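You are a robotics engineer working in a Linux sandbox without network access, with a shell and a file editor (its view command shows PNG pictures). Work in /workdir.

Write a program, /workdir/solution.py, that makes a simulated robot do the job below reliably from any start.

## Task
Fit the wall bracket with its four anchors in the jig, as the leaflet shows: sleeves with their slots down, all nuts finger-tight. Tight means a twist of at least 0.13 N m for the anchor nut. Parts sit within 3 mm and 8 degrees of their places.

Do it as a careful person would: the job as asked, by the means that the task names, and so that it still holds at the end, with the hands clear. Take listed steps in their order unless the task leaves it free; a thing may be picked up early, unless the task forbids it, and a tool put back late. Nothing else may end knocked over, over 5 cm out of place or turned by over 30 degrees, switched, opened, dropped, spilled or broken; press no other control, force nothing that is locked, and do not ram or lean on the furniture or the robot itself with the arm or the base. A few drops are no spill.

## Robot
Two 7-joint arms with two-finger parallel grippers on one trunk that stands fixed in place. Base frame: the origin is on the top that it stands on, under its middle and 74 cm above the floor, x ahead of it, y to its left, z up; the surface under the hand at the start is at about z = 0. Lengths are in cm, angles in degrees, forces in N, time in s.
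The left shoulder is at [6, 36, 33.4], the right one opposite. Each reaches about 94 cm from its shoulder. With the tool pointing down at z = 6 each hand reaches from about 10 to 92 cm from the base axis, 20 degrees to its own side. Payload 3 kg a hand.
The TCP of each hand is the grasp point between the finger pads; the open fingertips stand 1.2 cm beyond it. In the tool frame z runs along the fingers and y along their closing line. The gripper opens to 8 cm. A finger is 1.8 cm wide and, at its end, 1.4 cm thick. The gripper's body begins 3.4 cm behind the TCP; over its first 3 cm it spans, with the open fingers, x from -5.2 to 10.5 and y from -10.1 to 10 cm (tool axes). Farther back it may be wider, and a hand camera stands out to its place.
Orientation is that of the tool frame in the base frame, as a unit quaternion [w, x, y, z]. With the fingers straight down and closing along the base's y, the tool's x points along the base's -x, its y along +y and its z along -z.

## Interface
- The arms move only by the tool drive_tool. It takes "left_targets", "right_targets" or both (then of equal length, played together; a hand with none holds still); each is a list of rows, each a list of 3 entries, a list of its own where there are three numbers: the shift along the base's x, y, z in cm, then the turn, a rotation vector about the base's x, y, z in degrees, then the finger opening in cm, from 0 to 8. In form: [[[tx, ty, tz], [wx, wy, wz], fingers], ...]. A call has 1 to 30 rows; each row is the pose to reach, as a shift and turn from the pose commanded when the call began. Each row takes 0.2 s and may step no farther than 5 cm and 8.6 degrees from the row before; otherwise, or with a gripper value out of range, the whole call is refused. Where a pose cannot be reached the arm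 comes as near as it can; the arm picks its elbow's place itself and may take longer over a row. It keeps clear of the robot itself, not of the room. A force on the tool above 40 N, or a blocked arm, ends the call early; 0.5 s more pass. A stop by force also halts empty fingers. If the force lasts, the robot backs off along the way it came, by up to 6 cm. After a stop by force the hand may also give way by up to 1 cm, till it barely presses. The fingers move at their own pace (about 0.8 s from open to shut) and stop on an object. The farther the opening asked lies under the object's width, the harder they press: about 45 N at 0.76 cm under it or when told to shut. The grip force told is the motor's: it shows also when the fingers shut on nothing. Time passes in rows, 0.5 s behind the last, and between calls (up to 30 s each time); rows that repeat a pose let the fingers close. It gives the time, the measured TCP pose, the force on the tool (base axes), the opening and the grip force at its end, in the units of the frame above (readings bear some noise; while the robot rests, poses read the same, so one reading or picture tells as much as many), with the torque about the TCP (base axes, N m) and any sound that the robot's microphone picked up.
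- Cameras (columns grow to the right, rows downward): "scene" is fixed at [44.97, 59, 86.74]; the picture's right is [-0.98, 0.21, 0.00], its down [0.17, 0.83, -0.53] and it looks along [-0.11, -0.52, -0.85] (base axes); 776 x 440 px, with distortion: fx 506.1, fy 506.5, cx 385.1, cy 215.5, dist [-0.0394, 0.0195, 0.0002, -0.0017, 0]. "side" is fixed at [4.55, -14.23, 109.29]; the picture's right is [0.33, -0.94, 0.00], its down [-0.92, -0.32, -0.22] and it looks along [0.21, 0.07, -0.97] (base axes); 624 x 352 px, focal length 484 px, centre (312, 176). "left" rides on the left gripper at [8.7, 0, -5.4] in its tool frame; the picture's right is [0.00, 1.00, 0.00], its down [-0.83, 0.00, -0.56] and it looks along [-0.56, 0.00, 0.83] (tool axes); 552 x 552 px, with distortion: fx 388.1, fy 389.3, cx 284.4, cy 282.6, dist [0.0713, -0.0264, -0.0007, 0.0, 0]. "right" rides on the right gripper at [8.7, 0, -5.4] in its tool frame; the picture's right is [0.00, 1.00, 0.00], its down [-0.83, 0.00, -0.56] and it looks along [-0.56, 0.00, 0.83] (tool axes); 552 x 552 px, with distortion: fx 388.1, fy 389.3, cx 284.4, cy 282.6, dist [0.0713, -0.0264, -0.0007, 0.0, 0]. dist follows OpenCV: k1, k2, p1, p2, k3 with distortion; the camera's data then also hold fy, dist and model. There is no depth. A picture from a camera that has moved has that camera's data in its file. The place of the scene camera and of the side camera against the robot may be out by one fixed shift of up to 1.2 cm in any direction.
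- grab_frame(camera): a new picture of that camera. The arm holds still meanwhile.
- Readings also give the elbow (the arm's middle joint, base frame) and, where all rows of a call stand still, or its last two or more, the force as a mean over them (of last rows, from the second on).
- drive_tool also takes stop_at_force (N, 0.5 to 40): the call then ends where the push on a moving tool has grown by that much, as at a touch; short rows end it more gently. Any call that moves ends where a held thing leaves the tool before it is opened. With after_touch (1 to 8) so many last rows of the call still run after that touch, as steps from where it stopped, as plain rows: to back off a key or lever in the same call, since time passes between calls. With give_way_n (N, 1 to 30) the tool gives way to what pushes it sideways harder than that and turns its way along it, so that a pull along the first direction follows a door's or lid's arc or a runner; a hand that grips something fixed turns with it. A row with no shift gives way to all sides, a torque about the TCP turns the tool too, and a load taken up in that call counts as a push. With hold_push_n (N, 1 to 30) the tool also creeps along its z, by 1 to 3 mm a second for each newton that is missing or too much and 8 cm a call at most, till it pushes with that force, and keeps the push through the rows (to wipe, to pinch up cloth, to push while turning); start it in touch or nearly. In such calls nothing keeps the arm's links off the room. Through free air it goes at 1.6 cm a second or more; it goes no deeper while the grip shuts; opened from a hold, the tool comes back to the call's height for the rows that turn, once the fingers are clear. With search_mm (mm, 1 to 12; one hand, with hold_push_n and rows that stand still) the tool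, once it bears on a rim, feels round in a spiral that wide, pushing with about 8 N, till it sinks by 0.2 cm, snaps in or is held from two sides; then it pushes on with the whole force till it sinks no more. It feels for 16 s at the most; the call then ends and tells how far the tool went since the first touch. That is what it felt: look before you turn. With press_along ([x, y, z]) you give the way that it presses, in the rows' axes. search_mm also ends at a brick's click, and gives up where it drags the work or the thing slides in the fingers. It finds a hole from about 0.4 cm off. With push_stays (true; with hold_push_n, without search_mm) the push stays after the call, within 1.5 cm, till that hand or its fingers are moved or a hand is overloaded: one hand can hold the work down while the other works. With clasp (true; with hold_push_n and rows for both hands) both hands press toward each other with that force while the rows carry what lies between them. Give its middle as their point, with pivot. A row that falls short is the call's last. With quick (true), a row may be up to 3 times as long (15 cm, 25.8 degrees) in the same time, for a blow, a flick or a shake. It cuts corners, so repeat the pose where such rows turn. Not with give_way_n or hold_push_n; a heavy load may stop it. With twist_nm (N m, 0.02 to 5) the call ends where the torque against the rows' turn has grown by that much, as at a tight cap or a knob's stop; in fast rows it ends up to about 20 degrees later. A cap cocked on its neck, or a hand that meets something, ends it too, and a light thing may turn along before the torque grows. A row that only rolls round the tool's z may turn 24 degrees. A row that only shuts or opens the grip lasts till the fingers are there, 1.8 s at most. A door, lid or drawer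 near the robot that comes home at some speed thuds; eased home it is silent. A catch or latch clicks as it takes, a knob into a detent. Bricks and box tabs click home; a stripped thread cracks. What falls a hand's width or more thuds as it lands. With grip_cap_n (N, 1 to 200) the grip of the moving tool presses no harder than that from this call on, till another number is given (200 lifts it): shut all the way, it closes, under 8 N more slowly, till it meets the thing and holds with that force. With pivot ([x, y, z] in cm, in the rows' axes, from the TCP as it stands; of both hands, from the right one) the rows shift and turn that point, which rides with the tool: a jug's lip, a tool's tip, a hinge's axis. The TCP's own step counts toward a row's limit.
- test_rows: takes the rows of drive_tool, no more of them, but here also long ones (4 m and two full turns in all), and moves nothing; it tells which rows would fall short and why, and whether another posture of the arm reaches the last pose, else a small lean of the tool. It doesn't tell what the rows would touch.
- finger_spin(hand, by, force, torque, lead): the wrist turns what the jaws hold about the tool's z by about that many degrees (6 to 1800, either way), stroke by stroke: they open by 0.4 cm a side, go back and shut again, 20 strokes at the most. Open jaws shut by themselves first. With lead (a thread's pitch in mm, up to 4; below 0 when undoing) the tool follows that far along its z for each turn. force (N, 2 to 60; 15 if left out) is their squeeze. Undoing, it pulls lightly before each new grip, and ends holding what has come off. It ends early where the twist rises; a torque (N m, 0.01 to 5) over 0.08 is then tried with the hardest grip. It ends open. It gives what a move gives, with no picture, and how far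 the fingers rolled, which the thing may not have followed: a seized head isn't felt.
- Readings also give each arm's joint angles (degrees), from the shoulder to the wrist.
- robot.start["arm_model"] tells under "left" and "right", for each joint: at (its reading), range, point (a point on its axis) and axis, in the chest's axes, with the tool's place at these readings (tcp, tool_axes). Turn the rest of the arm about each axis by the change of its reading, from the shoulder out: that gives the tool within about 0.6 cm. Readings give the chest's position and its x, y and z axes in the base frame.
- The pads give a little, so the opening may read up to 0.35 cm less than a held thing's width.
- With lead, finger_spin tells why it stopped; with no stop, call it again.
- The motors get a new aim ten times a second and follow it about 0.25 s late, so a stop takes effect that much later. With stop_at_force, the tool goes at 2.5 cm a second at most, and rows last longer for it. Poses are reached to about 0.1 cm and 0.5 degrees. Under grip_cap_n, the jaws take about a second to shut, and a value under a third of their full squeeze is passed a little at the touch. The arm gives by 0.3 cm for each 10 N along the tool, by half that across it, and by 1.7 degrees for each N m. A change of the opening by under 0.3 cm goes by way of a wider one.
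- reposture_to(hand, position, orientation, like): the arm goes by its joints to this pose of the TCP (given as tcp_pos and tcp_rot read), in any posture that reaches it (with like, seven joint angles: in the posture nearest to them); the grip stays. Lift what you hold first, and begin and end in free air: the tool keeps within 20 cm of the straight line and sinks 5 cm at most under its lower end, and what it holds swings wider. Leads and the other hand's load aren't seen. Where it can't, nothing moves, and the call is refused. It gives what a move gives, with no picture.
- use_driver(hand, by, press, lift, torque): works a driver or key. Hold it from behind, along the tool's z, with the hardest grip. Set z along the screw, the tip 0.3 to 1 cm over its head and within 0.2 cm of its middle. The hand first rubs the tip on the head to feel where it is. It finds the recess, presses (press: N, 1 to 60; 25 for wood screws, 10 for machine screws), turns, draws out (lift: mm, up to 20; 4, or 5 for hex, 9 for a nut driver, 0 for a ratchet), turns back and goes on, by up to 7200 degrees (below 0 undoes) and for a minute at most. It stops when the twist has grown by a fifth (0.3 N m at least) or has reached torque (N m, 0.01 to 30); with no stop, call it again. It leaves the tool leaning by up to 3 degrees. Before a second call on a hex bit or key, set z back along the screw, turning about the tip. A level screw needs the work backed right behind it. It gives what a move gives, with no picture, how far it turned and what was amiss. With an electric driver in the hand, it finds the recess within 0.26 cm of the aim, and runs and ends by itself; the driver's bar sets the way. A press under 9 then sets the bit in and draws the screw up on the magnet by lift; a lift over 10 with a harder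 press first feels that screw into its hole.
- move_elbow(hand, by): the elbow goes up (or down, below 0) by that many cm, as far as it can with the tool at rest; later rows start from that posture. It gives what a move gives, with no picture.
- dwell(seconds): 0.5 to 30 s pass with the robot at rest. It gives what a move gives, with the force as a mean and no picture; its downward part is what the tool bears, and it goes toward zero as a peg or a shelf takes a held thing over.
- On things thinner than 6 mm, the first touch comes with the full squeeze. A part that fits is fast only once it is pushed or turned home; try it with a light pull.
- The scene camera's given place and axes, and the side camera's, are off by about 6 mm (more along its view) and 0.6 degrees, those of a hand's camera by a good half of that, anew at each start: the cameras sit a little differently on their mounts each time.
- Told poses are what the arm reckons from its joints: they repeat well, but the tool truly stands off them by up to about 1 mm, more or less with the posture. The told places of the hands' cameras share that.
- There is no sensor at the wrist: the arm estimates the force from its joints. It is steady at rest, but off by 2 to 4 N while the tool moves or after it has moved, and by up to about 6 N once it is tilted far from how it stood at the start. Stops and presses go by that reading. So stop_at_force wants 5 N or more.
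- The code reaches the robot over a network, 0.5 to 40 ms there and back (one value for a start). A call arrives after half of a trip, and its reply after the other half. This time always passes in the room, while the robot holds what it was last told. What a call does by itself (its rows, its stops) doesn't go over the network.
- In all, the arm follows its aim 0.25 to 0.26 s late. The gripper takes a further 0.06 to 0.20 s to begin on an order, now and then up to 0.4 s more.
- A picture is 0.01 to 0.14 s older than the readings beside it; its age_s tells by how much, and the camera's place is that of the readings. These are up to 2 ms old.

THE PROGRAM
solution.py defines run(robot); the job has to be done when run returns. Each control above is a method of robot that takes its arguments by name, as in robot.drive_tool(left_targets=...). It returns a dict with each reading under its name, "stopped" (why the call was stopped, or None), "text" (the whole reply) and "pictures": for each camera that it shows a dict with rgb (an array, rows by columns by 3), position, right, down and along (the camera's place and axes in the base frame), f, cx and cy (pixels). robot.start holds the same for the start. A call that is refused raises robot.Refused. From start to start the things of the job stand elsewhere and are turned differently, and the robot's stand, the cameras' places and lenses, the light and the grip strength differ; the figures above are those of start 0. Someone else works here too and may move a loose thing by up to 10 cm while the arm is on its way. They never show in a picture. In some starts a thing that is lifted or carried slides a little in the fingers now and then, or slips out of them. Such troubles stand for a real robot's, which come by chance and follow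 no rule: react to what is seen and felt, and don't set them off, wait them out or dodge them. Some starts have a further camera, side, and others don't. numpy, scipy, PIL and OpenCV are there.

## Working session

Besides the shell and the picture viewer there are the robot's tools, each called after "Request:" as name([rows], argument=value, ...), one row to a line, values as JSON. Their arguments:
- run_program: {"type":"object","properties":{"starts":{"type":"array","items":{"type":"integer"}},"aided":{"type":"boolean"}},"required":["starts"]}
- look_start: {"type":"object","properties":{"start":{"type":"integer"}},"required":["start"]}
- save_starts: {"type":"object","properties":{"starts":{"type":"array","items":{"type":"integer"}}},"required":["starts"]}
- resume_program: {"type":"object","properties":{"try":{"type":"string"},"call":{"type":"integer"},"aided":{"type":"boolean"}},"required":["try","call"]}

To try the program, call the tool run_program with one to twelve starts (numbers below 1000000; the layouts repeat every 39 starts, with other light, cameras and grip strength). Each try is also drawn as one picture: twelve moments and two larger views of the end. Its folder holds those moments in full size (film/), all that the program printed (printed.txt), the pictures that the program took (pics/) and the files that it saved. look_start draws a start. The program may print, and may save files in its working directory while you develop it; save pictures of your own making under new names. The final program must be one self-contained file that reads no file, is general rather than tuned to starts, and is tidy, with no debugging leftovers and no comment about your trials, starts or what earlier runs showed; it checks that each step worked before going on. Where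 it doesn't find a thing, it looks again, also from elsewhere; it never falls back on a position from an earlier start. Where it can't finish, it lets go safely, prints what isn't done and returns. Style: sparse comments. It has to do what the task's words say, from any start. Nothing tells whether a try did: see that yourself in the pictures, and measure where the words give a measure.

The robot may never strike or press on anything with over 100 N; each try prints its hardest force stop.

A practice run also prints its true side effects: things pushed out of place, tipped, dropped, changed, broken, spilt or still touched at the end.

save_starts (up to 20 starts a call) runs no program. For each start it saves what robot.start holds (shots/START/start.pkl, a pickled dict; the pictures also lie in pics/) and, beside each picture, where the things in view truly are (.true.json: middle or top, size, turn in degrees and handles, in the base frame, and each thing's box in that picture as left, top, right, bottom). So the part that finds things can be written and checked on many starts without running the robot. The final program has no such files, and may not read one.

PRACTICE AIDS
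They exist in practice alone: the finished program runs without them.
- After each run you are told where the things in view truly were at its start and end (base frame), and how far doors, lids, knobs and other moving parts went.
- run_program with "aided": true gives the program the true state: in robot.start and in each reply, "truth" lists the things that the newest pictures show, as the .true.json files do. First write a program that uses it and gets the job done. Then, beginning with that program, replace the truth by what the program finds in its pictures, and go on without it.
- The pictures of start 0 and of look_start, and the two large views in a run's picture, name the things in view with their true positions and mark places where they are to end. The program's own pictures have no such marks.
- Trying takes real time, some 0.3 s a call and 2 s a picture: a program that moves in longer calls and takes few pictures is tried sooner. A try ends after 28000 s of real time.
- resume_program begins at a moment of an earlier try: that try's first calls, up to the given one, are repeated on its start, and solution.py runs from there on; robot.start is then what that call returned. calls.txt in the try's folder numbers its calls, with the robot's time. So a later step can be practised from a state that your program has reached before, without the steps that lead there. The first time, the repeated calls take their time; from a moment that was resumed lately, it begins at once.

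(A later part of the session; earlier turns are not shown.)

```bash
cd /workdir/dev; cat p6.py
```

```text
def recognise(tracers, part, reach):
    """A loose part, fitted anew near the place where it was seen before."""
    angles = {'nut': (0, -15, 15, 30), 'bracket': (0, -3, 3)}.get(part.kind, (0,)) if part.tilt < 8 else (0, -4, 4)
    guess = seek(tracers, spun(part, angles), reach)[0]
    return refine(tracers, guess, *((0.1, 2.0) if part.tilt > 8 else (0.03, 0.3)))


def in_fingers(view, held):
    """A held part's pose in the tool frame, fitted anew."""
    tracer, model = Tracer(view), EDGES[held.kind]
    pivot = held.pos + held.axis * GRIP_AT[held.kind]

    def moved(x):
        swing = turn([x[3], x[4], 0], 1)
        return Part(held.kind, pivot + x[:3] + swing @ (held.pos - pivot), swing @ held.rot @ rz(x[5]))

    def place(x, _):
        part = moved(x).carried(view.tcp, view.rot)
        return part.rot, part.pos

    shifts, tried = lattice((0.4, 0.1), (0, 1), (1.0, 0.1)), []
    doubt = 0.05 * norm(shifts * [2, 1, 1])
    for pitch, spin in itertools.product(range(-18, 19, 2), range(-30, 30, 10) if held.kind == 'bolt' else (0,)):
        scores = support([tracer], model, place, [0, 0, 0, 0, pitch, spin], shifts @ view.rot.T) - doubt - 0.002 * abs(pitch)
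        tried.append((scores.max(), [*shifts[scores.argmax()], 0, pitch, spin]))
    spin = {'bolt': 15, 'bracket': 0.5, 'nut': 2}.get(held.kind, 0.01)
    x = fit([tracer], model, place, np.zeros(6), [0.1, 0.04, 0.3, 0.5, 3, spin], (3, 2.5, 2), max(tried)[1])
    part = moved(x)
    part.score = support([tracer], model, place, x)[0]
    note('  in fingers', held.kind, x, round(part.score, 2), 'grid', np.array(max(tried)[1]))
    return part


def tip_at(tracers, stud, reach=0.5):
    """The bolt whose threaded end shows near that of the given one."""
    return refine(tracers, seek(tracers, [stud], reach, model=tip_edges)[0], 0.02, 0.1, tip_edges)


class Job:
    """The work, step by step."""

    def __init__(self, robot):
        readings = dict(robot.start)
        self.arms = left, right = [Arm(robot, hand, readings) for hand in HANDS]
        left.other, right.other = right, left
        self.site = Site()
        self.planner = Planner(self.site, self.arms)
        self.arm, self.way_out, self.surveys, self.tops = left, [], 0, {}

    # Getting about

    def swing(self, goal):
        """Goes over the goal by the joints, which keeps the elbow up; tells whether it did."""
        ends = self.planner.swing(self.arm, goal)
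        if ends and norm(ends[0][1] - self.arm.pose()[0]) > 1.2:
            self.arm.move(ends[0][1])
        return bool(ends) and self.arm.reposture(*ends[1])

    def travel(self, q, p, R):
        arm, self.way_out = self.arm, []
        change = np.abs(q - arm.joints())
        if (change[:6].max() > 25 or change[6] > 70) and not self.swing(q) and change[:6].max() > 40 and self.swing(arm.hub(q)):
            self.swing(q)
        if not arm.is_at(p, R):
            poses = self.planner.flight(arm, q)
            if poses is None:
                raise Trouble('there was no clear way')
            arm.follow(poses + [(p, R)], rest=1)

    def fly_to(self, p, R):
        """Travels to a pose in free air, if the arm can take it."""
        q, cost = self.planner.rate(self.arm, p[None], R[None], self.arm.opening, self.site.cloud())
        if np.isfinite(cost[0]):
            self.travel(q[0], p, R)
        return np.isfinite(cost[0])

    def withdraw(self):
        """Back up to the travelling height, the way the hand came."""
        p, R = self.arm.pose()
        way = [point for point in self.way_out if point[2] > p[2] + 0.05] or [p]
        top = self.site.height(R, self.arm.opening, self.arm.held)
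        way += [at_height(way[-1], top)] if way[-1][2] < top - 0.1 else []
        self.arm.follow([(point, R) for point in way], step=3.0, rest=1)
        self.way_out = []

    def park(self):
        if not self.arm.parked:
            q = self.arm.rest()
            self.travel(q, *(value[0] for value in self.arm.kin.forward(q)[:2]))
            self.arm.parked = True

    def use(self, arm):
        if arm is not self.arm:
            self.park()
            self.arm = arm

    # Looking

    def view_from(self, p, R):
        q, solved = self.arm.kin.solve(p[None], R[None], self.arm.seeds(p[None], R[None]), 30)
        return [self.arm.look()] if solved[0] and self.arm.reposture(q[0], p, R) else []

    def view_down(self, camera, pitch=34.3):
        return self.view_from(camera - tool(0, pitch) @ CAMERA_AT, tool(0, pitch))

    def go_to_rest(self):
        if not self.arm.reposture(self.arm.rest()):
            raise Trouble('an arm could not go to its rest')
        self.arm.parked = True

    def prepare(self):
        """Finds the jig, and measures each hand camera's mount by it."""
        for self.arm in self.arms:
            self.arm.move(at_height(self.arm.pose()[0], 38))
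        self.go_to_rest()
        for camera in ((38, 4, 48), (30, -8, 46), (30, 20, 46), (44, -16, 48), (44, 26, 48)):
            found = [find_jig(view) for view in self.view_down(np.array(camera, float))]
            if found and found[0][1] > 0.4:
                break
        else:
            raise Trouble('the jig was not found')
        for self.arm in self.arms:
            self.measure_mount(found[0][0] if self.arm is self.arms[0] else self.arms[0].jig)
            self.go_to_rest()
        self.site.jig = np.mean([arm.jig for arm in self.arms], 0)

    def measure_mount(self, jig):
        arm, views = self.arm, []
        bearing = heading(jig[:3] - arm.kin.base)
        for offset in (0, 25):
            for yaw, pitch, z, back in ((-90, 0, 19, 0), (-20, 0, 19, 0), (50, 0, 19, 0), (110, 0, 19, 0), (170, 0, 19, 0),
                                        (90, 30, 24, 6), (0, 35, 18, 6), (0, -15, 18, -12)):
                yaw = bearing + arm.side * (yaw - offset)
                views += self.view_from(at_height(jig, z) + back * rz(yaw) @ EX, tool(yaw, pitch))
            arm.jig, score = calibrate(views, jig) if len(views) > 4 else (jig, 0)
            note('mount', arm.hand, arm.jig, arm.mount.offset, score, len(views))
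            if score > 0.55:
                return
        raise Trouble('the jig was not seen clearly')

    def survey(self):
        """Looks the whole table over, from other places each time."""
        site, views = self.site, []
        shift = np.array([(0, 0), (-3, 6), (3, -6), (-5, -3)][self.surveys % 4])
        self.park()
        for self.arm in sorted(self.arms, key=lambda arm: arm is not self.arm):
            ys = [y for y in site.jig[1] + shift[1] + np.arange(-48, 49, 16) if (y > 0) == (self.arm.side > 0)][::self.arm.side]
            taken = []
            for x, pitch, row in ((41, 27, ys[::-1]), (24, 34.3, ys)):
                for y in row:
                    taken += self.view_down(np.array([x + shift[0], y, 40.0]), pitch)
            self.go_to_rest()
            if taken and not self.surveys:
                balance(taken)
            views += taken
        self.surveys += 1
        bases = [(arm.base, 8.0) for arm in self.arms] + [(TRUNK, 6.0)]
        found = Survey(views, [-4, site.jig[1] - 63], [66, site.jig[1] + 63], site.jig, bases)
        site.loose = found.find_parts(list(site.fitted.values()), {kind: len(site.vacant(kind)) for kind in KINDS})
        site.boards.update(found.boards)
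        site.leaflet = site.leaflet if found.leaflet is None else found.leaflet
        note('survey', site.leaflet, site.boards, *site.loose)

    def is_seated(self, tracers, kind, corner):
        """Whether a part shows in its place in the jig."""
        seat = self.site.seat(kind, corner, self.arm.jig)
        tracers = [tracer for tracer in tracers if tracer.shows(seat.top)]
        if not tracers:
            return False
        part = seek(tracers, spun(seat, range(0, 60, 10) if kind == 'nut' else (-2, 0, 2) if kind == 'bracket' else (0,)), 0.25)[0]
        part = refine(tracers, part, 0.1, 0.5)
        note('  seated?', kind, corner, part.middle - seat.middle, round(part.score, 2), round(part.tilt, 1))
        return part.score > LEAST_SEATED[kind] and norm(part.middle - seat.middle) < 0.4

    def watch_tips(self, tracers):
        """Notes how the bolts stand."""
        for corner in range(4):
            socket = placed(CORNERS, self.arm.jig)[corner] + UP * (DECK + self.arm.jig[2])
            watching = [tracer for tracer in tracers if tracer.shows(socket + UP * LENGTH['bolt'])]
            if ('bolt', corner) in self.site.fitted and watching:
                stud = tip_at(watching, Part('bolt', socket + self.site.lean[corner]))
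                note('  tip', corner, stud.top - socket, round(stud.score, 2))
                if stud.score > 0.45:
                    self.site.lean[corner] = at_height(stud.top - socket, 0)

    def views_of_jig(self):
        """Tracers of ever more views of the jig with the empty hand."""
        bearing = heading(self.site.jig[:3] - self.arm.kin.base)
        for yaw in (0, 80, -80):
            R = tool(bearing + yaw, 12)
            if self.fly_to(at_height(self.site.jig, 21) + 5 * rz(bearing + yaw) @ EX, R):
                yield Tracer(self.arm.look())

    def confirm(self, kind, corner):
        """Checks a part that was just let go of, from more sides if need be."""
        tracers = []
        for tracer in itertools.chain([Tracer(self.arm.look())], self.views_of_jig()):
            tracers.append(tracer)
            self.watch_tips(tracers)
            if self.is_seated(tracers, kind, corner):
                return
        raise Trouble(f'a {kind} is not in its place')

    def inspect(self):
        """Finds out anew what is in the jig, as far as it shows."""
        site, tracers = self.site, list(self.views_of_jig())
        self.watch_tips(tracers)
        for kind in KINDS[2 * (('bracket', 0) in site.fitted):]:
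            for corner in site.corners(kind):
                if kind == 'nut' or (kind == 'washer' and ('nut', corner) in site.fitted):
                    continue
                if self.is_seated(tracers, kind, corner):
                    site.fitted[kind, corner] = site.seat(kind, corner)
                else:
                    site.fitted.pop((kind, corner), None)
            if site.vacant(kind):
                break

    # Handling

    def approach(self, grip):
        """Brings the open fingers round the part; gives the part as seen, or None if it has to be planned for anew."""
        arm, part, R = grip.arm, grip.part, grip.R
        self.use(arm)
        arm.opening = grip.gap
        self.travel(grip.q, grip.route[-1], R)
        if not arm.can_follow([(point, R) for point in grip.route[-2::-1]]):
            self.planner.failed += [(arm, grip.p, R)] * 3
            return None
        if abs(arm.read('finger_gap') - grip.gap) > 0.2:
            arm.fingers(grip.gap)
        tracers, route = [], grip.route
        for near in (False, True):
            if near:
                self.way_out = route[1:]
                arm.follow([(point, R) for point in route[-2:1:-1] if point[2] > above[2]] + [(above, R)], rest=1)
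            tracers.append(Tracer(arm.look()))
            seen = recognise(tracers, part, 0.3 if near else 1.0)
            note('  seen', seen, seen.middle - grip.part.middle)
            if seen.score < LEAST_SCORE[part.kind] - 0.05:
                raise Trouble(f'a {part.kind} is no longer where it was')
            swing = rz(wrap(seen.yaw - grip.part.yaw, 60) if part.lying or part.kind in ('bracket', 'nut') else 0)
            if norm(seen.middle - grip.part.middle) > 0.6 or norm(rotvec(swing)) > 10:
                self.site.loose[self.site.loose.index(grip.part)] = seen
                self.withdraw()
                return None
            part, R = seen, swing @ grip.R
            route = grip.route + at_height(seen.middle + swing @ (grip.p - grip.part.middle) - grip.p, 0)
            above = route[1] + unit(route[2] - route[1]) * max(0.3, 3.2 - norm(route[1] - route[0]))
        self.way_out = route[1:]
        arm.follow([(point, R) for point in (above, route[1])], step=1.0, stop_at_force=10)
        arm.follow([(point, R) for point in steps(route[1], route[0], [route[0][2]])], rest=1, stop_at_force=10)
        if arm.pose()[0][2] > route[0][2] + 0.2:
            raise Trouble(f'the fingers met something on the way to a {part.kind}')
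        return part

    def pick(self, grip):
        """Takes a part and lifts it; tells whether it was where the plan had it."""
        note('pick', grip.arm.hand, grip.part, 'yaw', round(heading(grip.R[:, 1]) - 90), 'pitch', round(np.degrees(np.arcsin(grip.R[2, 0]))), 'cost', round(grip.cost, 2), grip.q)
        try:
            part = self.approach(grip)
            if part is None:
                return False
            arm = self.arm
            if grip.pinch:
                arm.descend(arm.pose()[0][2] - 0.6, 0.08, 6)
                arm.move(arm.pose()[0] + 0.08 * UP)
            if not -0.3 < arm.fingers(0) - grip.width < 0.35:
                raise Trouble(f'the fingers did not get hold of a {part.kind}')
        except Trouble:
            self.planner.failed.append((grip.arm, grip.p, grip.R))
            raise
        p, R = arm.pose()
        held = part.carried(-p @ R, R.T)
        centring = (held.pos + held.axis * GRIP_AT[part.kind]) * [part.kind in ('bolt', 'sleeve', 'washer') and not part.lying, 1, 0]
        arm.held, arm.width = Part(part.kind, held.pos - centring, grip.held.rot), arm.read('finger_gap')
        self.site.loose.remove(grip.part)
        self.withdraw()
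        return True

    def check_load(self):
        """Measures how the part lies in the fingers."""
        view = self.arm.look()
        held = in_fingers(view, self.arm.held)
        if held.score > 0.3:
            self.arm.held = held
        return view

    def release(self):
        self.arm.let_go(self.arm.width + 0.8)
        self.withdraw()

    def set_aside(self):
        """Sets what is held down on a free piece of the table."""
        arm = self.arm
        self.check_load()
        found = self.planner.deposit(arm, arm.held, arm.pose()[0])
        if found is None:
            raise Trouble(f'there is no room to set a {arm.held.kind} down')
        p, R, q = found
        note('set aside', arm.held.kind, p, 'pitch', round(np.degrees(np.arcsin(R[2, 0]))))
        self.travel(q, at_height(p, self.site.height(R, arm.opening, arm.held)), R)
        arm.move(p + 1.8 * UP, R)
        arm.follow([(point, R) for point in steps(p + 1.8 * UP, p - 0.4 * UP, [p[2]])], stop_at_force=6)
        self.site.loose.append(at_rest(arm.held.carried(*arm.pose())))
        self.release()

    def line_up(self, corner):
        """Brings the held part over its place; gives the tool's pose for letting go."""
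        arm, kind = self.arm, self.arm.held.kind
        for looks in range(4):
            found = self.planner.insertion(arm, arm.held, corner)
            if found is None:
                raise Trouble(f'a {kind} cannot be brought to its place as it is held')
            p, R, q = found
            if looks and norm(rotvec(R @ arm.pose()[1].T)) < 12:
                return p, R
            aside = 3.0 if R[2, 0] > 0.2 and kind != 'bolt' else 0.0
            self.travel(q, at_height(p - aside * unit(at_height(R[:, 0], 0)), self.site.height(R, arm.opening, arm.held)), R)
            view = self.check_load()
            self.watch_tips([Tracer(view, solid(arm.held.carried(view.tcp, view.rot)))])
        raise Trouble(f'a {kind} keeps shifting in the fingers')

    def lower(self, corner):
        """Lowers the held part into its place; tells whether it went in."""
        arm, kind = self.arm, self.arm.held.kind
        p, R = self.line_up(corner)
        entry = p + UP * ((SOCKET_TOP if kind == 'bolt' else TIP) + arm.jig[2] - (p + R @ arm.held.pos)[2])
        arm.move(at_height(p, arm.pose()[0][2]), R)
        arm.settle(entry + 0.45 * UP, R, arm.held.pos)
        here, R = arm.pose()
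        bottom = at_height(here, p[2] - 0.3 * (kind in ('bolt', 'bracket', 'nut')))
        arm.follow([(point, R) for point in steps(here, bottom, [entry[2], p[2]])], stop_at_force=7)
        short = arm.pose()[0][2] - p[2]
        note('  lowered', kind, corner, 'short', round(short, 2), 'off', (arm.pose()[0] - p)[:2])
        return short < (entry[2] - p[2] - 2.5 if kind == 'sleeve' else 0.33)

    def install(self, corner):
        """Puts the held part in its place."""
        arm, kind = self.arm, self.arm.held.kind
        for _ in range(5):
            if self.lower(corner) and (kind != 'nut' or self.start_nut()):
                break
            self.withdraw()
        else:
            raise Trouble(f'a {kind} did not go into its place')
        checkpoint(self, kind, corner)
        self.site.fitted[kind, corner] = self.site.seat(kind, corner)
        if kind == 'nut':
            self.run_down(corner)
        self.release()
        self.confirm(kind, corner)

    # The order of the work

    def move_away(self, parts):
        """Moves one of the parts to a free place; tells whether the hand could get at any."""
        grip = self.planner.best_grip(parts, lambda grip: self.planner.deposit(grip.arm, grip.held, grip.p, grip.part))
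        if grip and self.pick(grip):
            self.set_aside()
        return grip is not None

    def free(self, parts):
        """Moves one of the parts, or else something that keeps the hand from them."""
        if self.move_away(parts):
            return True
        movable = [part for part in self.site.loose if part not in parts and (part.kind != 'bolt' or part.lying)]
        staying = [part for part in self.site.loose if part not in movable] + list(self.site.fitted.values())
        grip = self.planner.best_grip(parts, scenery=staying)
        if grip is None:
            return False
        path = samples(grip.route)
        blockers = [part for part in movable if hand_room(solid(part), path, np.tile(grip.R, (len(path), 1, 1)), grip.gap).min() <= 0]
        self.planner.shunned.append(grip.part.middle)
        return bool(blockers) and self.move_away(blockers)

    def in_the_way(self):
        """The loose parts that the growing assembly would shut in."""
        site, out = self.site, []
        for part in site.loose:
            if part.kind != 'bolt' and not getattr(part, 'cleared', False):
                near = norm(part.middle[:2] - site.jig[:2]) < 24
                limit = 2.2 if part.kind != 'washer' else np.inf
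                if site.on_jig(part) or (near and not self.planner.best_grip([part], scenery=site.assembly(part.kind), limit=limit)):
                    out.append(part)
                else:
                    part.cleared = True
        return out

    def advance(self, kind):
        """One more part of the kind goes into the jig, or something is moved to that end."""
        site, planner = self.site, self.planner
        corner = site.vacant(kind)[0]
        parts = [part for part in site.loose if part.kind == kind]
        if not parts:
            raise Trouble(f'a {kind} was not found')
        blocking = self.in_the_way()
        if blocking and self.free(blocking):
            return
        if any(site.on_jig(part) for part in blocking):
            raise Trouble('no hand can get at a part that lies on the jig')
        for part in blocking:
            part.cleared = True

        def fits(grip):
            square = kind != 'nut' or (grip.held.axis[2] < -0.997 and abs(grip.R[2, 2]) > 0.997)
            return square and planner.insertion(grip.arm, grip.held, corner, grip.part)

        grip = planner.best_grip(parts, fits)
        if grip is None:
            if not self.free(parts):
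                raise Trouble(f'no hand can get at a {kind}')
        elif self.pick(grip):
            self.install(corner)

    def recover(self):
        """Gets the hand out and empty, and takes stock."""
        arm = self.arm
        if arm.held is None and arm.opening < 0.5:
            arm.fingers(max(arm.read('finger_gap'), arm.width) + 1.0)
        self.withdraw()
        if arm.held is not None:
            self.set_aside()
        if self.site.fitted:
            self.inspect()
        self.survey()

    def assemble(self, fresh=True):
        if fresh:
            self.survey()
        troubles, shaken = 0, False
        for _ in range(70):
            kinds = [kind for kind in KINDS if self.site.vacant(kind)]
            try:
                if shaken:
                    self.recover()
                    shaken = False
                elif kinds:
                    self.advance(kinds[0])
                else:
                    return
            except Trouble as trouble:
                print('Trying again:', trouble)
                troubles, shaken = troubles + 1, True
                if troubles > 8:
                    raise
        raise Trouble('the work makes no headway')

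    # Nuts

    def start_nut(self):
        """Turns the held nut on the bolt's end; tells whether the thread took it."""
        arm = self.arm
        height = arm.pose()[0][2]
        self.axis = at_height(arm.held.carried(*arm.pose()).pos, height + 0.08)
        angle = min(290, arm.roll_left(arm.joints(), -1) - 10)
        self.turned = -arm.roll(-angle, self.axis, -LEAD * angle / 360 * UP)[0]
        note('  started', angle, self.turned, 'sank', round(height - arm.pose()[0][2], 3), 'of', round(LEAD * angle / 360, 3), arm.read('wrist_torque'))
        arm.look()
        return height - arm.pose()[0][2] > 0.5 * LEAD * angle / 360

    def regrip(self):
        """Winds the hand back round the nut."""
        arm = self.arm
        arm.let_go(arm.width + 0.75)
        angle = min(300, (arm.roll_left(arm.joints(), 1) - 10) // 60 * 60)
        p = arm.pose()[0]
        if angle > 0:
            arm.roll(angle, p, self.axis - p - LEAD * min(self.turned / 360, 6) * UP)
        if not 1.6 < arm.fingers(0) < 2.4:
            raise Trouble('a nut is no longer on its bolt')

    def run_down(self, corner):
        arm = self.arm
        while self.turned < 2700:
            self.regrip()
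            slow = self.turned > 1750
            angle = min(arm.roll_left(arm.joints(), -1) - 10, EXP['step'] * 28 if slow else min(290, 1850 - self.turned))
            did, stopped = arm.roll(-angle, arm.pose()[0], -LEAD * angle / 360 * UP, EXP['step'] if slow else 24, twist_nm=EXP['snug'] if slow else 0.12)
            self.turned -= did
            note('  stroke', round(angle), round(did), stopped, 'sum', round(self.turned), arm.pose()[0], arm.read('wrist_torque'), arm.read('ft_force'), arm.read('finger_gap'))
            if stopped or slow:
                arm.look()
            if stopped and self.turned > 1750:
                break
        self.tops[corner] = self.axis, arm.pose()

    def tighten(self):
        for corner in (0, 3, 1, 2):
            checkpoint(self, 'tighten', corner)
            arm = self.arm
            axis, (p, R) = self.tops[corner]
            p = at_height(self.site.seat('nut', corner, arm.jig).pos, p[2])
            R = np.array([tool(heading(R[:, 1]) - 90 + a) for a in range(0, 360, 60)])
            q, cost = self.planner.rate(arm, np.tile(p, (6, 1)), R, 2.9, self.site.cloud())
            k = np.argmin(cost + 9 * (arm.roll_left(q, -1) < 130))
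            arm.opening = 2.9
            self.travel(q[k], at_height(p, self.site.height(R[k], 2.9)), R[k])
            self.watch_tips([Tracer(arm.look())])
            p = at_height(self.site.seat('nut', corner, arm.jig).pos, p[2])
            arm.settle(p + 1.3 * UP, R[k])
            arm.descend(p[2], 0.3)
            arm.fingers(0)
            note('  before', arm.read('wrist_torque'))
            did, stopped = arm.roll(-100, arm.pose()[0], np.zeros(3), 3.5, twist_nm=EXP['tight'])
            note('  tight', corner, round(did), stopped, arm.read('wrist_torque'), arm.read('ft_force'), arm.read('finger_gap'))
            arm.look()
            self.release()
        self.inspect()
        self.park()
```

```bash
cd /workdir/dev; cat tail.py run_a.py run_r.py mk.sh mkr.sh mock.py mm.sh mksites.py; ls /workdir/runs | tail -20
```

```text
import pickle, time, traceback, os
np.set_printoptions(precision=2, suppress=True, linewidth=250)
_log = open('log.txt', 'w'); _t0 = time.time(); _S = {'pics': [], 'calls': 0, 'clock': 0}
def note(*a): _log.write(' '.join(map(str, a)) + '\n'); _log.flush()
_print = print
def print(*a): note('PRINT', *a); _print(*a)
Part.__repr__ = lambda s: '<%s %s y%.0f t%.0f s%.2f>' % (s.kind, s.middle, s.yaw, s.tilt, s.score)
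def remarks(r):
    x = [l[:150] for l in r['text'].split('\n') if not l.startswith(('left_', 'right_', 'chest', 'clock', 'left joints', 'right joints', 'taken'))]
    return '#%d %.0fs %s' % (_S['calls'], time.time() - _t0, x or '')
class Spy:
    def __init__(s, robot): s.robot = robot; s.start = robot.start; s.Refused = robot.Refused
    def __getattr__(s, name):
        def call(**kw):
            _S['calls'] += 1
            try: r = getattr(s.robot, name)(**kw)
            except s.robot.Refused as e: note('  REFUSED', name, e); raise
            _S['clock'] = r.get('clock', _S['clock'])
            if name == 'grab_frame':
                job = _S['job']; arm = job.arm; pic = {k: v for k, v in r['pictures'][kw['camera']].items() if k != 'rgb'}
                _S['pics'].append(dict(call=_S['calls'], pic=pic, hand=kw['camera'], tcp=np.array(r.get(arm.hand + '_tcp_pos', arm.pose()[0])), gap=arm.read('finger_gap'), truth=r.get('truth'), held=arm.held and (arm.held.kind, arm.held.pos, arm.held.rot), by=[f.name for f in traceback.extract_stack()[-8:-3]]))
                if r.get('truth') and job.site.jig is not None:
                    T = [t for t in r['truth'] if 'block' not in t['name'] and 'jig' not in t['name'] and (norm(np.array(t['centre'][:2]) - arm.pose()[0][:2]) < 4.5 or 'bracket' in t['name'] and t['centre'][2] > 9) and 'survey' not in _S['pics'][-1]['by']]
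                    if T: note('    TRUTH', *['%s %s y%d t%d' % (t['name'].split()[-1], t['centre'], t['yaw'], t['tilt']) for t in T])
            return r
        return call
def dump(job):
    P = lambda p: (p.kind, p.pos, p.rot, p.score)
    site = job.site
    return dict(jig=site.jig, leaflet=site.leaflet, boards=dict(site.boards), loose=[P(p) for p in site.loose], fitted={k: P(p) for k, p in site.fitted.items()}, lean=site.lean.copy(),
                arms=[dict(offset=a.mount.offset, gain=a.mount.gain, jig=a.jig, held=a.held and P(a.held), width=a.width, opening=a.opening, parked=a.parked) for a in job.arms],
                arm=job.arms.index(job.arm), surveys=job.surveys, readings={k: v for k, v in job.arm.readings.items() if k not in ('pictures', 'truth')}, calls=_S['calls'], clock=_S['clock'], way_out=job.way_out, tops=dict(job.tops))
def restore(job, d):
    site = job.site; site.jig, site.leaflet, site.lean = d['jig'], d['leaflet'], d['lean']; site.boards.update(d['boards'])
    site.loose = [Part(*p) for p in d['loose']]; site.fitted = {k: Part(*p) for k, p in d['fitted'].items()}
    for a, e in zip(job.arms, d['arms']):
        a.mount.offset, a.mount.gain, a.jig, a.held, a.width, a.opening, a.parked = e['offset'], e['gain'], e['jig'], e['held'] and Part(*e['held']), e['width'], e['opening'], e['parked']
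    job.tops = d.get('tops', {})
    job.arm, job.surveys, job.way_out = job.arms[d['arm']], d['surveys'], d['way_out']
def checkpoint(job, *tag):
    _S.setdefault('states', []).append((tag, dump(job))); note('CHECKPOINT', len(_S['states']) - 1, *tag, 'call', _S['calls'], 'clock', _S['clock'])
    save()
def save(): pickle.dump({k: v for k, v in _S.items() if k != 'job'}, open('record.pkl', 'wb'))
_advance = Job.advance
def _adv(self, kind):
    checkpoint(self, 'advance', kind); t = time.process_time(); _advance(self, kind); note('cpu', round(time.process_time() - t, 1))
Job.advance = _adv
EXP = {}
def run(robot):
    job = _S['job'] = Job(Spy(robot))
    h = int(robot.start['pictures']['scene']['rgb'].sum())
    EXP.update(step=(4, 8)[h % 2], snug=(0.04, 0.07, 0.1)[h // 2 % 3], tight=(0.18, 0.25)[h // 6 % 2]); note('EXP', EXP)
    try:
        job.prepare(); job.assemble(); job.tighten()
    except Exception:
        note(traceback.format_exc()); _print(traceback.format_exc()[-200:])
    checkpoint(job, 'end')
EXP = dict(step=6, snug=0.06, tight=0.2)
def run(robot):
    d = pickle.load(open('/workdir/runs/TRY/record.pkl', 'rb'))['states'][STATE][1]
    start = dict(d['readings']); start.update({k: v for k, v in robot.start.items() if k.startswith(HANDS)}); robot.start = start
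    job = _S['job'] = Job(Spy(robot)); restore(job, d); _S['calls'] = d['calls']
    try:
        job.assemble(False); job.tighten()
    except Exception:
        note(traceback.format_exc()); _print(traceback.format_exc()[-300:])
    checkpoint(job, 'end')
#!/bin/sh
cd /workdir/dev; cat p1.py p2.py p3.py p4.py p5.py p6.py tail.py ${1:-run_a.py} > ../solution.py; python3 -c "import ast;ast.parse(open('/workdir/solution.py').read())"; python3 -m pyflakes ../solution.py 2>/dev/null | head
#!/bin/sh
# usage: mkr.sh try state [runfile]
cd /workdir/dev; sed "s/TRY/$1/; s/STATE/$2/" ${3:-run_r.py} > /tmp/run_r.py; ./mk.sh /tmp/run_r.py
from lib import *
import lib
START=load('/workdir/shots/39/start.pkl')
class Mock:
    class Refused(Exception): pass
    def __init__(s):
        s.start=dict(START); s.r={k:v for k,v in START.items() if k.startswith(HANDS)}; s.t=0; s.job=None; s.n=0
    def arm(s,h): return s.job.arms[HANDS.index(h)]
    def put(s,h,p,R,q):
        s.r[h+'_tcp_pos']=list(p); s.r[h+'_tcp_rot']=list(np.roll(Rotation.from_matrix(R).as_quat(),1)); s.r[h+'_joint angles']=list(q)
    def reply(s,**k): s.n+=1; return dict(s.r,clock=round(s.t,1),stopped=None,text='',**k)
    def drive_tool(s,**kw):
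        h='left' if 'left_targets' in kw else 'right'; rows=kw[h+'_targets']; a=s.arm(h); p0,R0=a.pose(); q=a.joints(); assert 1<=len(rows)<=30,len(rows)
        pp,pR=p0,R0
        for sh,w,g in rows:
            p,R=p0+sh,turn(w,1)@R0
            if kw.get('stop_at_force')==6: p[2]=max(p[2],lowest(R,2))
            assert norm(p-pp)<=5 and (norm(rotvec(R@pR.T))<=8.6 or norm(R[:,2]-pR[:,2])<.01),(norm(p-pp),norm(rotvec(R@pR.T))); pp,pR=p,R
            qq,ok=a.kin.solve(p[None],R[None],q,14,0); q=qq[0]
            if not ok[0]: print('   MOCK unreachable',p,q)
        s.t+=.2*len(rows)+.5; s.put(h,p,R,q)
        s.r[h+'_finger_gap']=g if g>0 else (s.width if a.held is None else a.width)
        return dict(s.reply(),stopped='touch' if kw.get('stop_at_force')==6 else None)
    def reposture_to(s,hand,position,orientation,like):
        s.t+=1+np.abs(s.arm(hand).joints()-like).max()/50
        s.R=getattr(s,'R',0)+1; s.put(hand,position,Rotation.from_quat(np.roll(orientation,-1)).as_matrix(),like); return s.reply()
    def test_rows(s,**k): return dict(text='every row is in reach')
def simulate(d,verbose=False):
    m=Mock(); job=m.job=Job(m); site=job.site
    site.jig,site.leaflet=d['jig'],d['leaflet']; site.boards.update(d['boards']); site.loose=[Part(*p) for p in d['loose']]
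    for a in job.arms:
        a.jig=site.jig; job.arm=a; job.go_to_rest()
    job.survey=lambda:None
    if not os.environ.get('R'): job.recover=getattr(Job,'stop',lambda s:(_ for _ in ()).throw(KeyError)).__get__(job)
    ap=job.approach
    def approach(grip): m.width=grip.width; return ap(grip)
    job.approach=approach
    lib.EXP=dict(step=6,snug=.06,tight=.2)
    t=time.time()
    try: job.assemble(); job.tighten(); res='ok'
    except (Trouble,KeyError) as e: res='FAIL '+str(e)
    return res,'sim %.0f calls %d swings %d cpu %.0f'%(m.t,m.n,m.R,time.time()-t)
Arm.look=lambda s:None
lib.Tracer=lambda *a:None
lib.recognise=lambda tr,part,reach:Part(part.kind,part.pos,part.rot,.9)
Job.check_load=lambda s:type('V',(),dict(tcp=s.arm.pose()[0],rot=s.arm.pose()[1]))
Job.watch_tips=lambda s,t:None
Job.confirm=lambda s,k,c:None
Job.inspect=lambda s:None
def _note(*a):
    if str(a[0]).startswith(('pick','set aside','  travel')) or os.environ.get('V'): print(*a)
lib.note=_note
if __name__=='__main__':
    D=load('sites.pkl')
    for k in (map(int,sys.argv[1:]) if sys.argv[1:] else D):
        print('=====',k); print(k,*simulate(D[k]))
#!/bin/bash
L=("$@"); n=${#L[@]}; h=$(( (n+1)/2 ))
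(python3 mock.py ${L[@]:0:$h} > m1.txt 2>&1 &  python3 mock.py ${L[@]:$h} > m2.txt 2>&1; wait); cat m1.txt m2.txt | sed 's/cost \([0-9.]*\).*/c\1/; s/ s0\...>/>/' | grep -v "pitch 0 c[01]\|pitch -\?[12]0 c[01]" | cut -c1-150 | awk '/=====/{n=0} !/MOCK/ || n++<2' | grep "${G:-.}"
from lib import *
out={}
for run in RUNS:
    V,jig=calibrated(run); S=Survey(V,[-4,jig[1]-61],[64,jig[1]+61],jig,BASES)
    P=S.find_parts([],dict(bolt=4,sleeve=4,bracket=1,washer=4,nut=4))
    out[int(run.split('start')[1])%39]=dict(jig=jig,leaflet=S.leaflet,boards=S.boards,loose=[(p.kind,p.pos,p.rot,p.score) for p in P])
    print(run,len(P),S.boards['washers'])
pickle.dump(out,open('sites.pkl','wb'))
011_start203
011_start204
011_start206
011_start207
011_start208
011_start210
012_start195
013_start195
014_start196
014_start197
014_start200
014_start201
014_start202
014_start203
014_start204
014_start206
014_start207
014_start208
014_start210
014_start211
```

```bash
cd /workdir/dev; cat p3.py
```

```text
def brightness(image):
    return image.mean(-1)


def tints(image):
    """Yellowness and redness, free of the brightness."""
    r, g, b = np.moveaxis(image, -1, 0)
    total = r + g + b + 40
    return (r + g - 2 * b) / total, 2 * (r - g) / total


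def mean_over(raster, kernel):
    return cv2.filter2D(raster, -1, (kernel / kernel.sum()).astype(np.float32), borderType=cv2.BORDER_REPLICATE)


def band(grid, inner, outer, toward=None):
    """A ring kernel, or a quarter of it."""
    n = int(outer * grid.scale + 1.5)
    offsets = np.moveaxis(np.mgrid[-n:n + 1, -n:n + 1], 0, -1)
    r = norm(offsets)
    kernel = np.clip(r - inner * grid.scale + (0.5 if inner else 1), 0, 1) * np.clip(outer * grid.scale - r + 0.5, 0, 1)
    return kernel if toward is None else kernel * (np.abs(wrap(heading(offsets) - toward)) <= 45)


def oblong(grid, half, yaw, reach, middle=(0, 0)):
    n = int(reach * grid.scale + 1.5)
    local = np.moveaxis(np.mgrid[-n:n + 1, -n:n + 1], 0, -1) @ rz(yaw)[:2, :2] - np.multiply(middle, grid.scale)
    return np.clip(np.multiply(half, grid.scale) - np.abs(local) + 0.5, 0, 1).prod(-1)


def peaks(grid, raster, least, apart, most=12):
    top = (raster == maximum_filter(raster, int(2 * apart * grid.scale) | 1)) & (raster > least)
    cells = []
    for cell in sorted(np.argwhere(top), key=lambda c: -raster[tuple(c)]):
        if len(cells) < most and all(norm(cell - other) > apart * grid.scale for other in cells):
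            cells.append(cell)
    return [(grid.place(c), tuple(c)) for c in cells]


def mosaic(views, grid, z):
    """The median picture of the level z."""
    stack = np.array([np.where(valid[..., None] > 0, image, 999).astype(np.int16)
                      for image, valid in (v.flatten(grid, z) for v in views)])
    stack.sort(0)
    count = (stack[..., 0] < 999).sum(0)
    middle = [np.take_along_axis(stack, k[None, ..., None], 0)[0] for k in (np.maximum(count - 1, 0) // 2, count // 2 % len(views))]
    return np.where(count[..., None] > 0, (middle[0] + middle[1]) / 2, 0).astype(np.float32)


def find_jig(view):
    """The jig by its four dark rings: x, y, z, yaw and a score."""
    grid = Grid([8, -45], [60, 50], 4)
    image, valid = view.flatten(grid, SOCKET_TOP - 0.3)
    light = np.log(brightness(image) + 10)
    outside = np.min([mean_over(light, band(grid, 2.2, 2.7, a)) for a in range(0, 360, 90)], 0)
    rings = np.clip(outside - mean_over(light, band(grid, 1.2, 1.7)), 0, 0.7) * cv2.erode(valid, np.ones((13, 13)))
    places = grid.places()
    best = (None, 0)
    for yaw in range(-90, 90, 3):
        score = np.sort([grid.read(rings, places + (rz(yaw) @ c)[:2]) for c in CORNERS], 0)[:3].mean(0)
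        if score.max() > best[1]:
            best = np.r_[places.reshape(-1, 2)[score.argmax()], 0, yaw], score.max()
    return best


def brass(image):
    yellow, red = tints(image)
    return np.clip((yellow - np.maximum(red, 0) - 0.15) / 0.15, 0, 1)


def steel(image):
    return np.clip(image[..., 2] - image[..., 0], 12, 55) / 22


def radial(grid, raster, radius, soft):
    """How evenly a raster rises outward across a circle, from -1 to 1."""
    slope = np.gradient(cv2.GaussianBlur(raster, (0, 0), 0.6))
    size, kernel = np.hypot(*slope) + soft, band(grid, radius - 0.09, radius + 0.09)
    out = unit(np.moveaxis(np.indices(kernel.shape) - len(kernel) // 2, 0, -1))
    return sum(cv2.filter2D(s / size, -1, (kernel * out[..., k] / kernel.sum()).astype(np.float32)) for k, s in enumerate(slope))


def sweep(yaws, response):
    """The best response over the yaws at each cell, and its yaw."""
    responses = np.array([response(yaw) for yaw in yaws])
    return responses.max(0), np.array(yaws)[responses.argmax(0)]


def block(grid, raster, half, yaw, margin=1.0, middle=(0, 0), open_side=0.0):
    """How much an oblong stands out from its surroundings; open_side leaves out the margin beyond its +x side."""
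    reach = norm(np.add(half, margin) + np.abs(middle))
    inside = oblong(grid, half, yaw, reach, middle)
    outside = oblong(grid, np.add(half, [margin - open_side / 2, margin]), yaw, reach, np.subtract(middle, [open_side / 2, 0])) - inside
    return cv2.filter2D(raster, -1, (inside / inside.sum() - outside / outside.sum()).astype(np.float32))


def ridge(grid, raster, half, yaw):
    """How much a bar stands out from both of its sides."""
    strips = [mean_over(raster, oblong(grid, (half, 0.45), yaw, half + 1, (0, y))) for y in (0, -1.3, 1.3)]
    return strips[0] - np.maximum(strips[1], strips[2])


def on_its_side(yaw, rise=0.0):
    return rz(yaw) @ turn(EY, 90 - rise)


def within(p, place, half):
    """Whether points lie in the oblong that has its middle and yaw at place."""
    return (np.abs((np.asarray(p)[..., :2] - place[:2]) @ rz(place[3])[:2, :2]) < half).all(-1)


BOARDS = {'washers': (np.array([5.0, 10.5]), DECK), 'rack': (np.array([2.5, 10.5]), 3.2), 'pegs': (np.array([2.5, 10.5]), DECK)}
STATIONS = np.outer([-7.5, -2.5, 2.5, 7.5], EY)
LEAFLET_HALF, LEAFLET_SLOPE = np.array([10.5, 21.0]), 57.0
LEAST_SEATED = {'bolt': 0.36, 'sleeve': 0.36, 'bracket': 0.35, 'washer': 0.4, 'nut': 0.4}
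LEAST_SCORE = {'bolt': 0.36, 'sleeve': 0.42, 'bracket': 0.35, 'washer': 0.48, 'nut': 0.45}


def board_edges(name):
    half, top = BOARDS[name]
    holes = [circle(1.17, top, 1, 12, p) for p in STATIONS if name == 'rack']
    edges = np.vstack([slab(half, top, np.zeros(3), 0, 24)] + holes)
    return lambda eye: edges


class Survey:
    """Finds the things on the table in a set of views."""

    def __init__(self, views, low, high, jig, bases):
        self.views, self.tracers = views, [Tracer(v) for v in views]
        self.grid, self.rough, self.levels = Grid(low, high, 6), Grid(low, high, 3), {}
        self.jig, self.boards, self.parts = jig, {}, []
        self.leaflet = self.find_leaflet()
        places = self.grid.places()
        self.table = np.all([norm(places - base[:2]) > radius for base, radius in bases], 0)
        if self.leaflet is not None:
            self.table &= ~within(places, self.leaflet, LEAFLET_HALF)
        self.find_boards()

    def find_parts(self, known, wanted):
        """The parts besides the known ones, up to the wanted number of each kind."""
        self.parts = list(known)
        for finder, kinds in ((self.standing_bolts, ['bolt']), (self.bracket, ['bracket']), (self.standing_sleeves, ['sleeve']),
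                              (self.lying_bolts, ['bolt']), (self.lying_sleeves, ['sleeve']), (self.rings, ['washer', 'nut'])):
            for part in sorted(finder() if any(wanted[kind] for kind in kinds) else (), key=lambda part: -part.score):
                if wanted[part.kind] and part.score > LEAST_SCORE[part.kind] and not self.taken(part.middle):
                    self.parts.append(part)
                    wanted[part.kind] -= 1
        for place in (place for name, place in self.boards.items() if name == 'washers'):
            washers = [part.pos - place[:3] for part in self.parts if part.kind == 'washer' and within(part.pos, place, BOARDS['washers'][0])]
            place[3] += 180 * (sum(p @ rz(place[3]) @ EX for p in washers) < 0)
        return self.parts[len(known):]

    def level(self, z):
        if z not in self.levels:
            self.levels[z] = mosaic(self.views, self.grid, z)
        return self.levels[z]

    def taken(self, p, room=1.3):
        """Whether a part that was found before fills this place."""
        for part in self.parts:
            if part.kind == 'bracket':
                if p[2] < part.pos[2] + 0.5 and part.pos[2] < 5 and within(p, np.r_[part.pos, part.yaw], PLATE_HALF):
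                    return True
            else:
                along = np.clip((p - part.pos) @ part.axis, -2 * (not part.lying), LENGTH[part.kind] + 2 * (not part.lying))
                if norm(p - part.pos - along * part.axis) < room:
                    return True
        return False

    def floors(self, p):
        """The levels on which a thing may rest at this place."""
        out = {0.0}
        if within(p, self.jig, JIG_HALF + 0.5):
            out = {DECK} | (out if not within(p, self.jig, JIG_HALF - 0.5) else set())
        for name, place in self.boards.items():
            half, top = BOARDS[name]
            if within(p, place, half + 0.5):
                out = {top} | (out if not within(p, place, half - 0.5) else set()) | ({RAIL} if name == 'washers' else set())
        return sorted(out)

    def watching(self, p, most=4):
        """The nearest views that show a point."""
        return sorted((t for t in self.tracers if t.shows(p)), key=lambda t: norm(t.view.pos - p))[:most]

    def best(self, guesses, reach=0.4, **freedom):
        """The guess that the views bear out best, fitted."""
        tracers = self.watching(guesses[0].middle)
        if not tracers:
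            return guesses[0]
        return refine(tracers, seek(tracers, guesses, reach)[0], **freedom)

    def find_leaflet(self):
        image = self.level(0.7)[::2, ::2]
        white = np.clip((brightness(image) - 110) / 30, 0, 1) * np.clip(2 - np.abs(tints(image)[1] + 0.03) / 0.06, 0, 1)
        white *= np.clip(2 - np.abs(tints(image)[0]) / 0.08, 0, 1)
        score, yaws = sweep(range(-40, 41, 2), lambda yaw: block(self.rough, white, (0.8, 21), yaw, 1.0, (0.8, 0), 1.0))
        for p, cell in peaks(self.rough, score * (self.rough.places()[..., 0] > 30), 0.4, 5, 1):
            return np.r_[at_height(p, 0) + rz(yaws[cell]) @ EX * LEAFLET_HALF[0], yaws[cell]]

    def find_boards(self):
        wood = np.clip((tints(self.level(2.1)[::2, ::2])[0] - 0.12) / 0.08, 0, 1) * self.table[::2, ::2]
        for names in (['washers'], ['rack', 'pegs'], ['rack', 'pegs']):
            names = [name for name in names if name not in self.boards]
            half = BOARDS[names[0]][0]
            score, yaws = sweep(range(-90, 90, 3), lambda yaw: block(self.rough, wood, half, yaw))
            for p, cell in peaks(self.rough, score, 0.55, 5, 1):
                fits, tracers = {}, self.watching(at_height(p, 1), 6)
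                for name in names if tracers else ():
                    x = fit(tracers, board_edges(name), upright, [*p, 0, yaws[cell]], [1, 1, 0.05, 3], (7, 5, 3, 2))
                    fits[support(tracers, board_edges(name), upright, x)[0]] = name, x
                    wood *= ~within(self.rough.places(), x, half + 0.3)
                if fits:
                    self.boards.update([fits[max(fits)]])

    def standing_bolts(self):
        columns = np.min([mean_over(brass(self.level(z)), band(self.grid, 0, 0.45)) for z in (6.0, 7.2, 10.0)], 0)
        columns -= 0.5 * mean_over(brass(self.level(10.0)), band(self.grid, 0.8, 1.2))
        holes = [self.jig[:3] + CORNERS @ rz(self.jig[3]).T]
        holes += [x[:3] + STATIONS @ rz(x[3]).T for name, x in self.boards.items() if name == 'rack']
        for p, _ in peaks(self.grid, columns * self.table, 0.3, 1.5, 10):
            floors = [DECK] if norm(np.vstack(holes)[:, :2] - p).min() < 1 else [f for f in self.floors(p) if f == 0]
            if floors and not self.taken(at_height(p, 6)):
                yield self.best([Part('bolt', at_height(p, floor)) for floor in floors])

    def standing_sleeves(self):
        for floor in (0.0, DECK):
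            image = self.level(floor + LENGTH['sleeve'])
            ring = radial(self.grid, np.log(brightness(image) + 20), 0.6, 0.03)
            ring -= mean_over(np.clip(tints(image)[0] * 5, 0, 1), band(self.grid, 0.6, 0.8))
            for p, _ in peaks(self.grid, ring * self.table, 0.3, 1.5, 16):
                if floor in self.floors(p) and not self.taken(at_height(p, 4)):
                    yield self.best([Part('sleeve', at_height(p, floor))], 0.25)

    def bars(self, kind, mask):
        """Places and yaws of what may be a lying bolt or sleeve."""
        for z in (0.7, 2.1):
            raster = cv2.blur(mask(self.level(z)), (3, 3))[::2, ::2]
            score, yaws = sweep(range(0, 180, 8), lambda yaw: ridge(self.rough, raster, LENGTH[kind] / 2, yaw))
            for p, cell in peaks(self.rough, score * self.table[::2, ::2], 0.35, 2, 6):
                for floor in self.floors(p):
                    if abs(floor + 0.8 - z) < 0.9 and not self.taken(at_height(p, floor + 0.8)):
                        yield at_height(p, floor + 0.8), yaws[cell]

    def lying_bolts(self):
        for p, yaw in self.bars('bolt', brass):
            guesses = [Part.centred('bolt', p, on_its_side(yaw + a + b, -2.4)) for a in (0, 180) for b in (-4, 0, 4)]
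            yield self.best(guesses, 0.7, rise=0.3, lean=4)

    def lying_sleeves(self):
        for p, yaw in self.bars('sleeve', steel):
            part = self.best([Part.centred('sleeve', p, on_its_side(yaw + a)) for a in (-5, 0, 5)], 0.6, rise=0.1, lean=2)
            yield part if slot_side(self.watching(p), part) > 0 else flipped(part)

    def rings(self):
        """Nuts and washers."""
        blobs = []
        for z in (0.7, 2.1):
            gold = brass(self.level(z))
            blobs.append(mean_over(gold, band(self.grid, 0, 1.15)) - mean_over(gold, band(self.grid, 1.5, 2.0)))
        for p, _ in peaks(self.grid, np.max(blobs, 0) * self.table, 0.15, 1.5, 24):
            floors = [floor for floor in self.floors(p) if not self.taken(at_height(p, floor + 0.5), 1.7)]
            guesses = [Part('washer', at_height(p, floor)) for floor in floors]
            guesses += [Part('nut', at_height(p, floor), rz(a)) for floor in floors for a in range(0, 60, 15)]
            if not guesses:
                continue
            part = self.best(guesses, 0.5)
            others = [self.best([part], 0.1, rise=0.3, lean=15)]
            if part.score < 0.65:
                poses = itertools.product(floors, range(0, 180, 20))
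                others.append(self.best([Part.centred('nut', at_height(p, z + 0.95), on_its_side(a)) for z, a in poses], 0.5))
            yield max([part] + others, key=lambda other: other.score + 0.03 * (other is part) + 0.04 * other.lying)

    def bracket(self):
        image = self.level(0.7)[::2, ::2]
        dark = np.clip((85 - brightness(image)) / 30, 0, 1) * np.clip((tints(image)[1] + 0.14) / 0.08, 0, 1)
        dark *= (brightness(image) > 0) * self.table[::2, ::2]
        score, yaws = sweep(range(0, 180, 5), lambda yaw: block(self.rough, dark, PLATE_HALF, yaw))
        for p, cell in peaks(self.rough, score, 0.3, 5, 1):
            guesses = [Part('bracket', at_height(p, floor), rz(yaws[cell] + a)) for floor in (0, DECK) for a in range(-4, 5, 2)]
            part = self.best(guesses, 0.7)
            loose = self.best([part], 0.3, rise=0.5, lean=8)
            yield loose if loose.score > part.score + 0.05 else part
```

```bash
cd /workdir/runs; for d in 014_*; do echo "== $d"; grep -a "REFUSED\|would meet\|PRINT" $d/log.txt | sed 's/.*#[0-9]* [0-9]*s//' | cut -c1-200 | sed 's/[0-9.]\+/N/g' | sort | uniq -c | sort -rn | head -5; done
```

```text
== 014_start196
     18   REFUSED reposture_to it found no way there; nothing moved
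      9 PRINT Trying again: a pose was out of reach
      9  ['right hand out of reach, approached as far as the arm can: row N (row N: the arm would meet the other arm; short by N cm and N degrees)']
== 014_start197
     13   REFUSED reposture_to it found no way there; nothing moved
      7 PRINT Trying again: a pose was out of reach
      7  ['right hand out of reach, approached as far as the arm can: row N (row N: the arm would meet the other arm; short by N cm and N degrees)', 'head pan, tilt: [N, N]']
      2 PRINT Trying again: a bolt slipped out of the fingers
== 014_start200
      9   REFUSED reposture_to it found no way there; nothing moved
      3 PRINT Trying again: a pose was out of reach
      3  ['right hand out of reach, approached as far as the arm can: row N (row N: the arm would meet the other arm; short by N cm and N degrees)']
      3   test right hand would fall short: row N, N (row N: the arm would meet the other arm; short by N cm and N degrees; no clear posture reaches the last pose from here; it does with the tool turned b
      2 PRINT Trying again: a bolt keeps shifting in the fingers
== 014_start201
     19   REFUSED reposture_to it found no way there; nothing moved
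      9 PRINT Trying again: a pose was out of reach
      9  ['right hand out of reach, approached as far as the arm can: row N (row N: the arm would meet the other arm; short by N cm and N degrees)']
      1   test right hand would fall short: row N, N (row N: the arm would meet the other arm; short by N cm and N degrees; no clear posture reaches the last pose from here; it does with the tool turned b
== 014_start202
      9 PRINT Trying again: a pose was out of reach
      9  ['right hand out of reach, approached as far as the arm can: row N (row N: the arm would meet the other arm; short by N cm and N degrees)', 'head pan, tilt: [N, N]']
      3   REFUSED reposture_to it found no way there; nothing moved
== 014_start203
     18   REFUSED reposture_to it found no way there; nothing moved
      9 PRINT Trying again: a pose was out of reach
      9  ['right hand out of reach, approached as far as the arm can: row N (row N: the arm would meet the other arm; short by N cm and N degrees)']
== 014_start204
     18   REFUSED reposture_to it found no way there; nothing moved
      9 PRINT Trying again: a pose was out of reach
      9  ['right hand out of reach, approached as far as the arm can: row N (row N: the arm would meet the other arm; short by N cm and N degrees)']
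== 014_start206
     20   REFUSED reposture_to it found no way there; nothing moved
      9 PRINT Trying again: a pose was out of reach
      9  ['right hand out of reach, approached as far as the arm can: row N (row N: the arm would meet the other arm; short by N cm and N degrees)']
      1   test right hand would fall short: row N, N (row N: the arm would meet the other arm; short by N cm and N degrees; no clear posture reaches the last pose from here; it does with the tool turned b
== 014_start207
     15   REFUSED reposture_to it found no way there; nothing moved
      8 PRINT Trying again: a pose was out of reach
      5  ['left hand out of reach, approached as far as the arm can: row N (row N: the arm would meet the other arm; short by N cm and N degrees)']
      3  ['right hand out of reach, approached as far as the arm can: row N (row N: the arm would meet the other arm; short by N cm and N degrees)']
      1 PRINT Trying again: a nut is no longer where it was
== 014_start208
     18   REFUSED reposture_to it found no way there; nothing moved
      9 PRINT Trying again: a pose was out of reach
      9  ['right hand out of reach, approached as far as the arm can: row N (row N: the arm would meet the other arm; short by N cm and N degrees)']
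== 014_start210
     18   REFUSED reposture_to it found no way there; nothing moved
      9 PRINT Trying again: a pose was out of reach
      9  ['right hand out of reach, approached as far as the arm can: row N (row N: the arm would meet the other arm; short by N cm and N degrees)']
== 014_start211
     18   REFUSED reposture_to it found no way there; nothing moved
      9 PRINT Trying again: a pose was out of reach
      9  ['right hand out of reach, approached as far as the arm can: row N (row N: the arm would meet the other arm; short by N cm and N degrees)']
```

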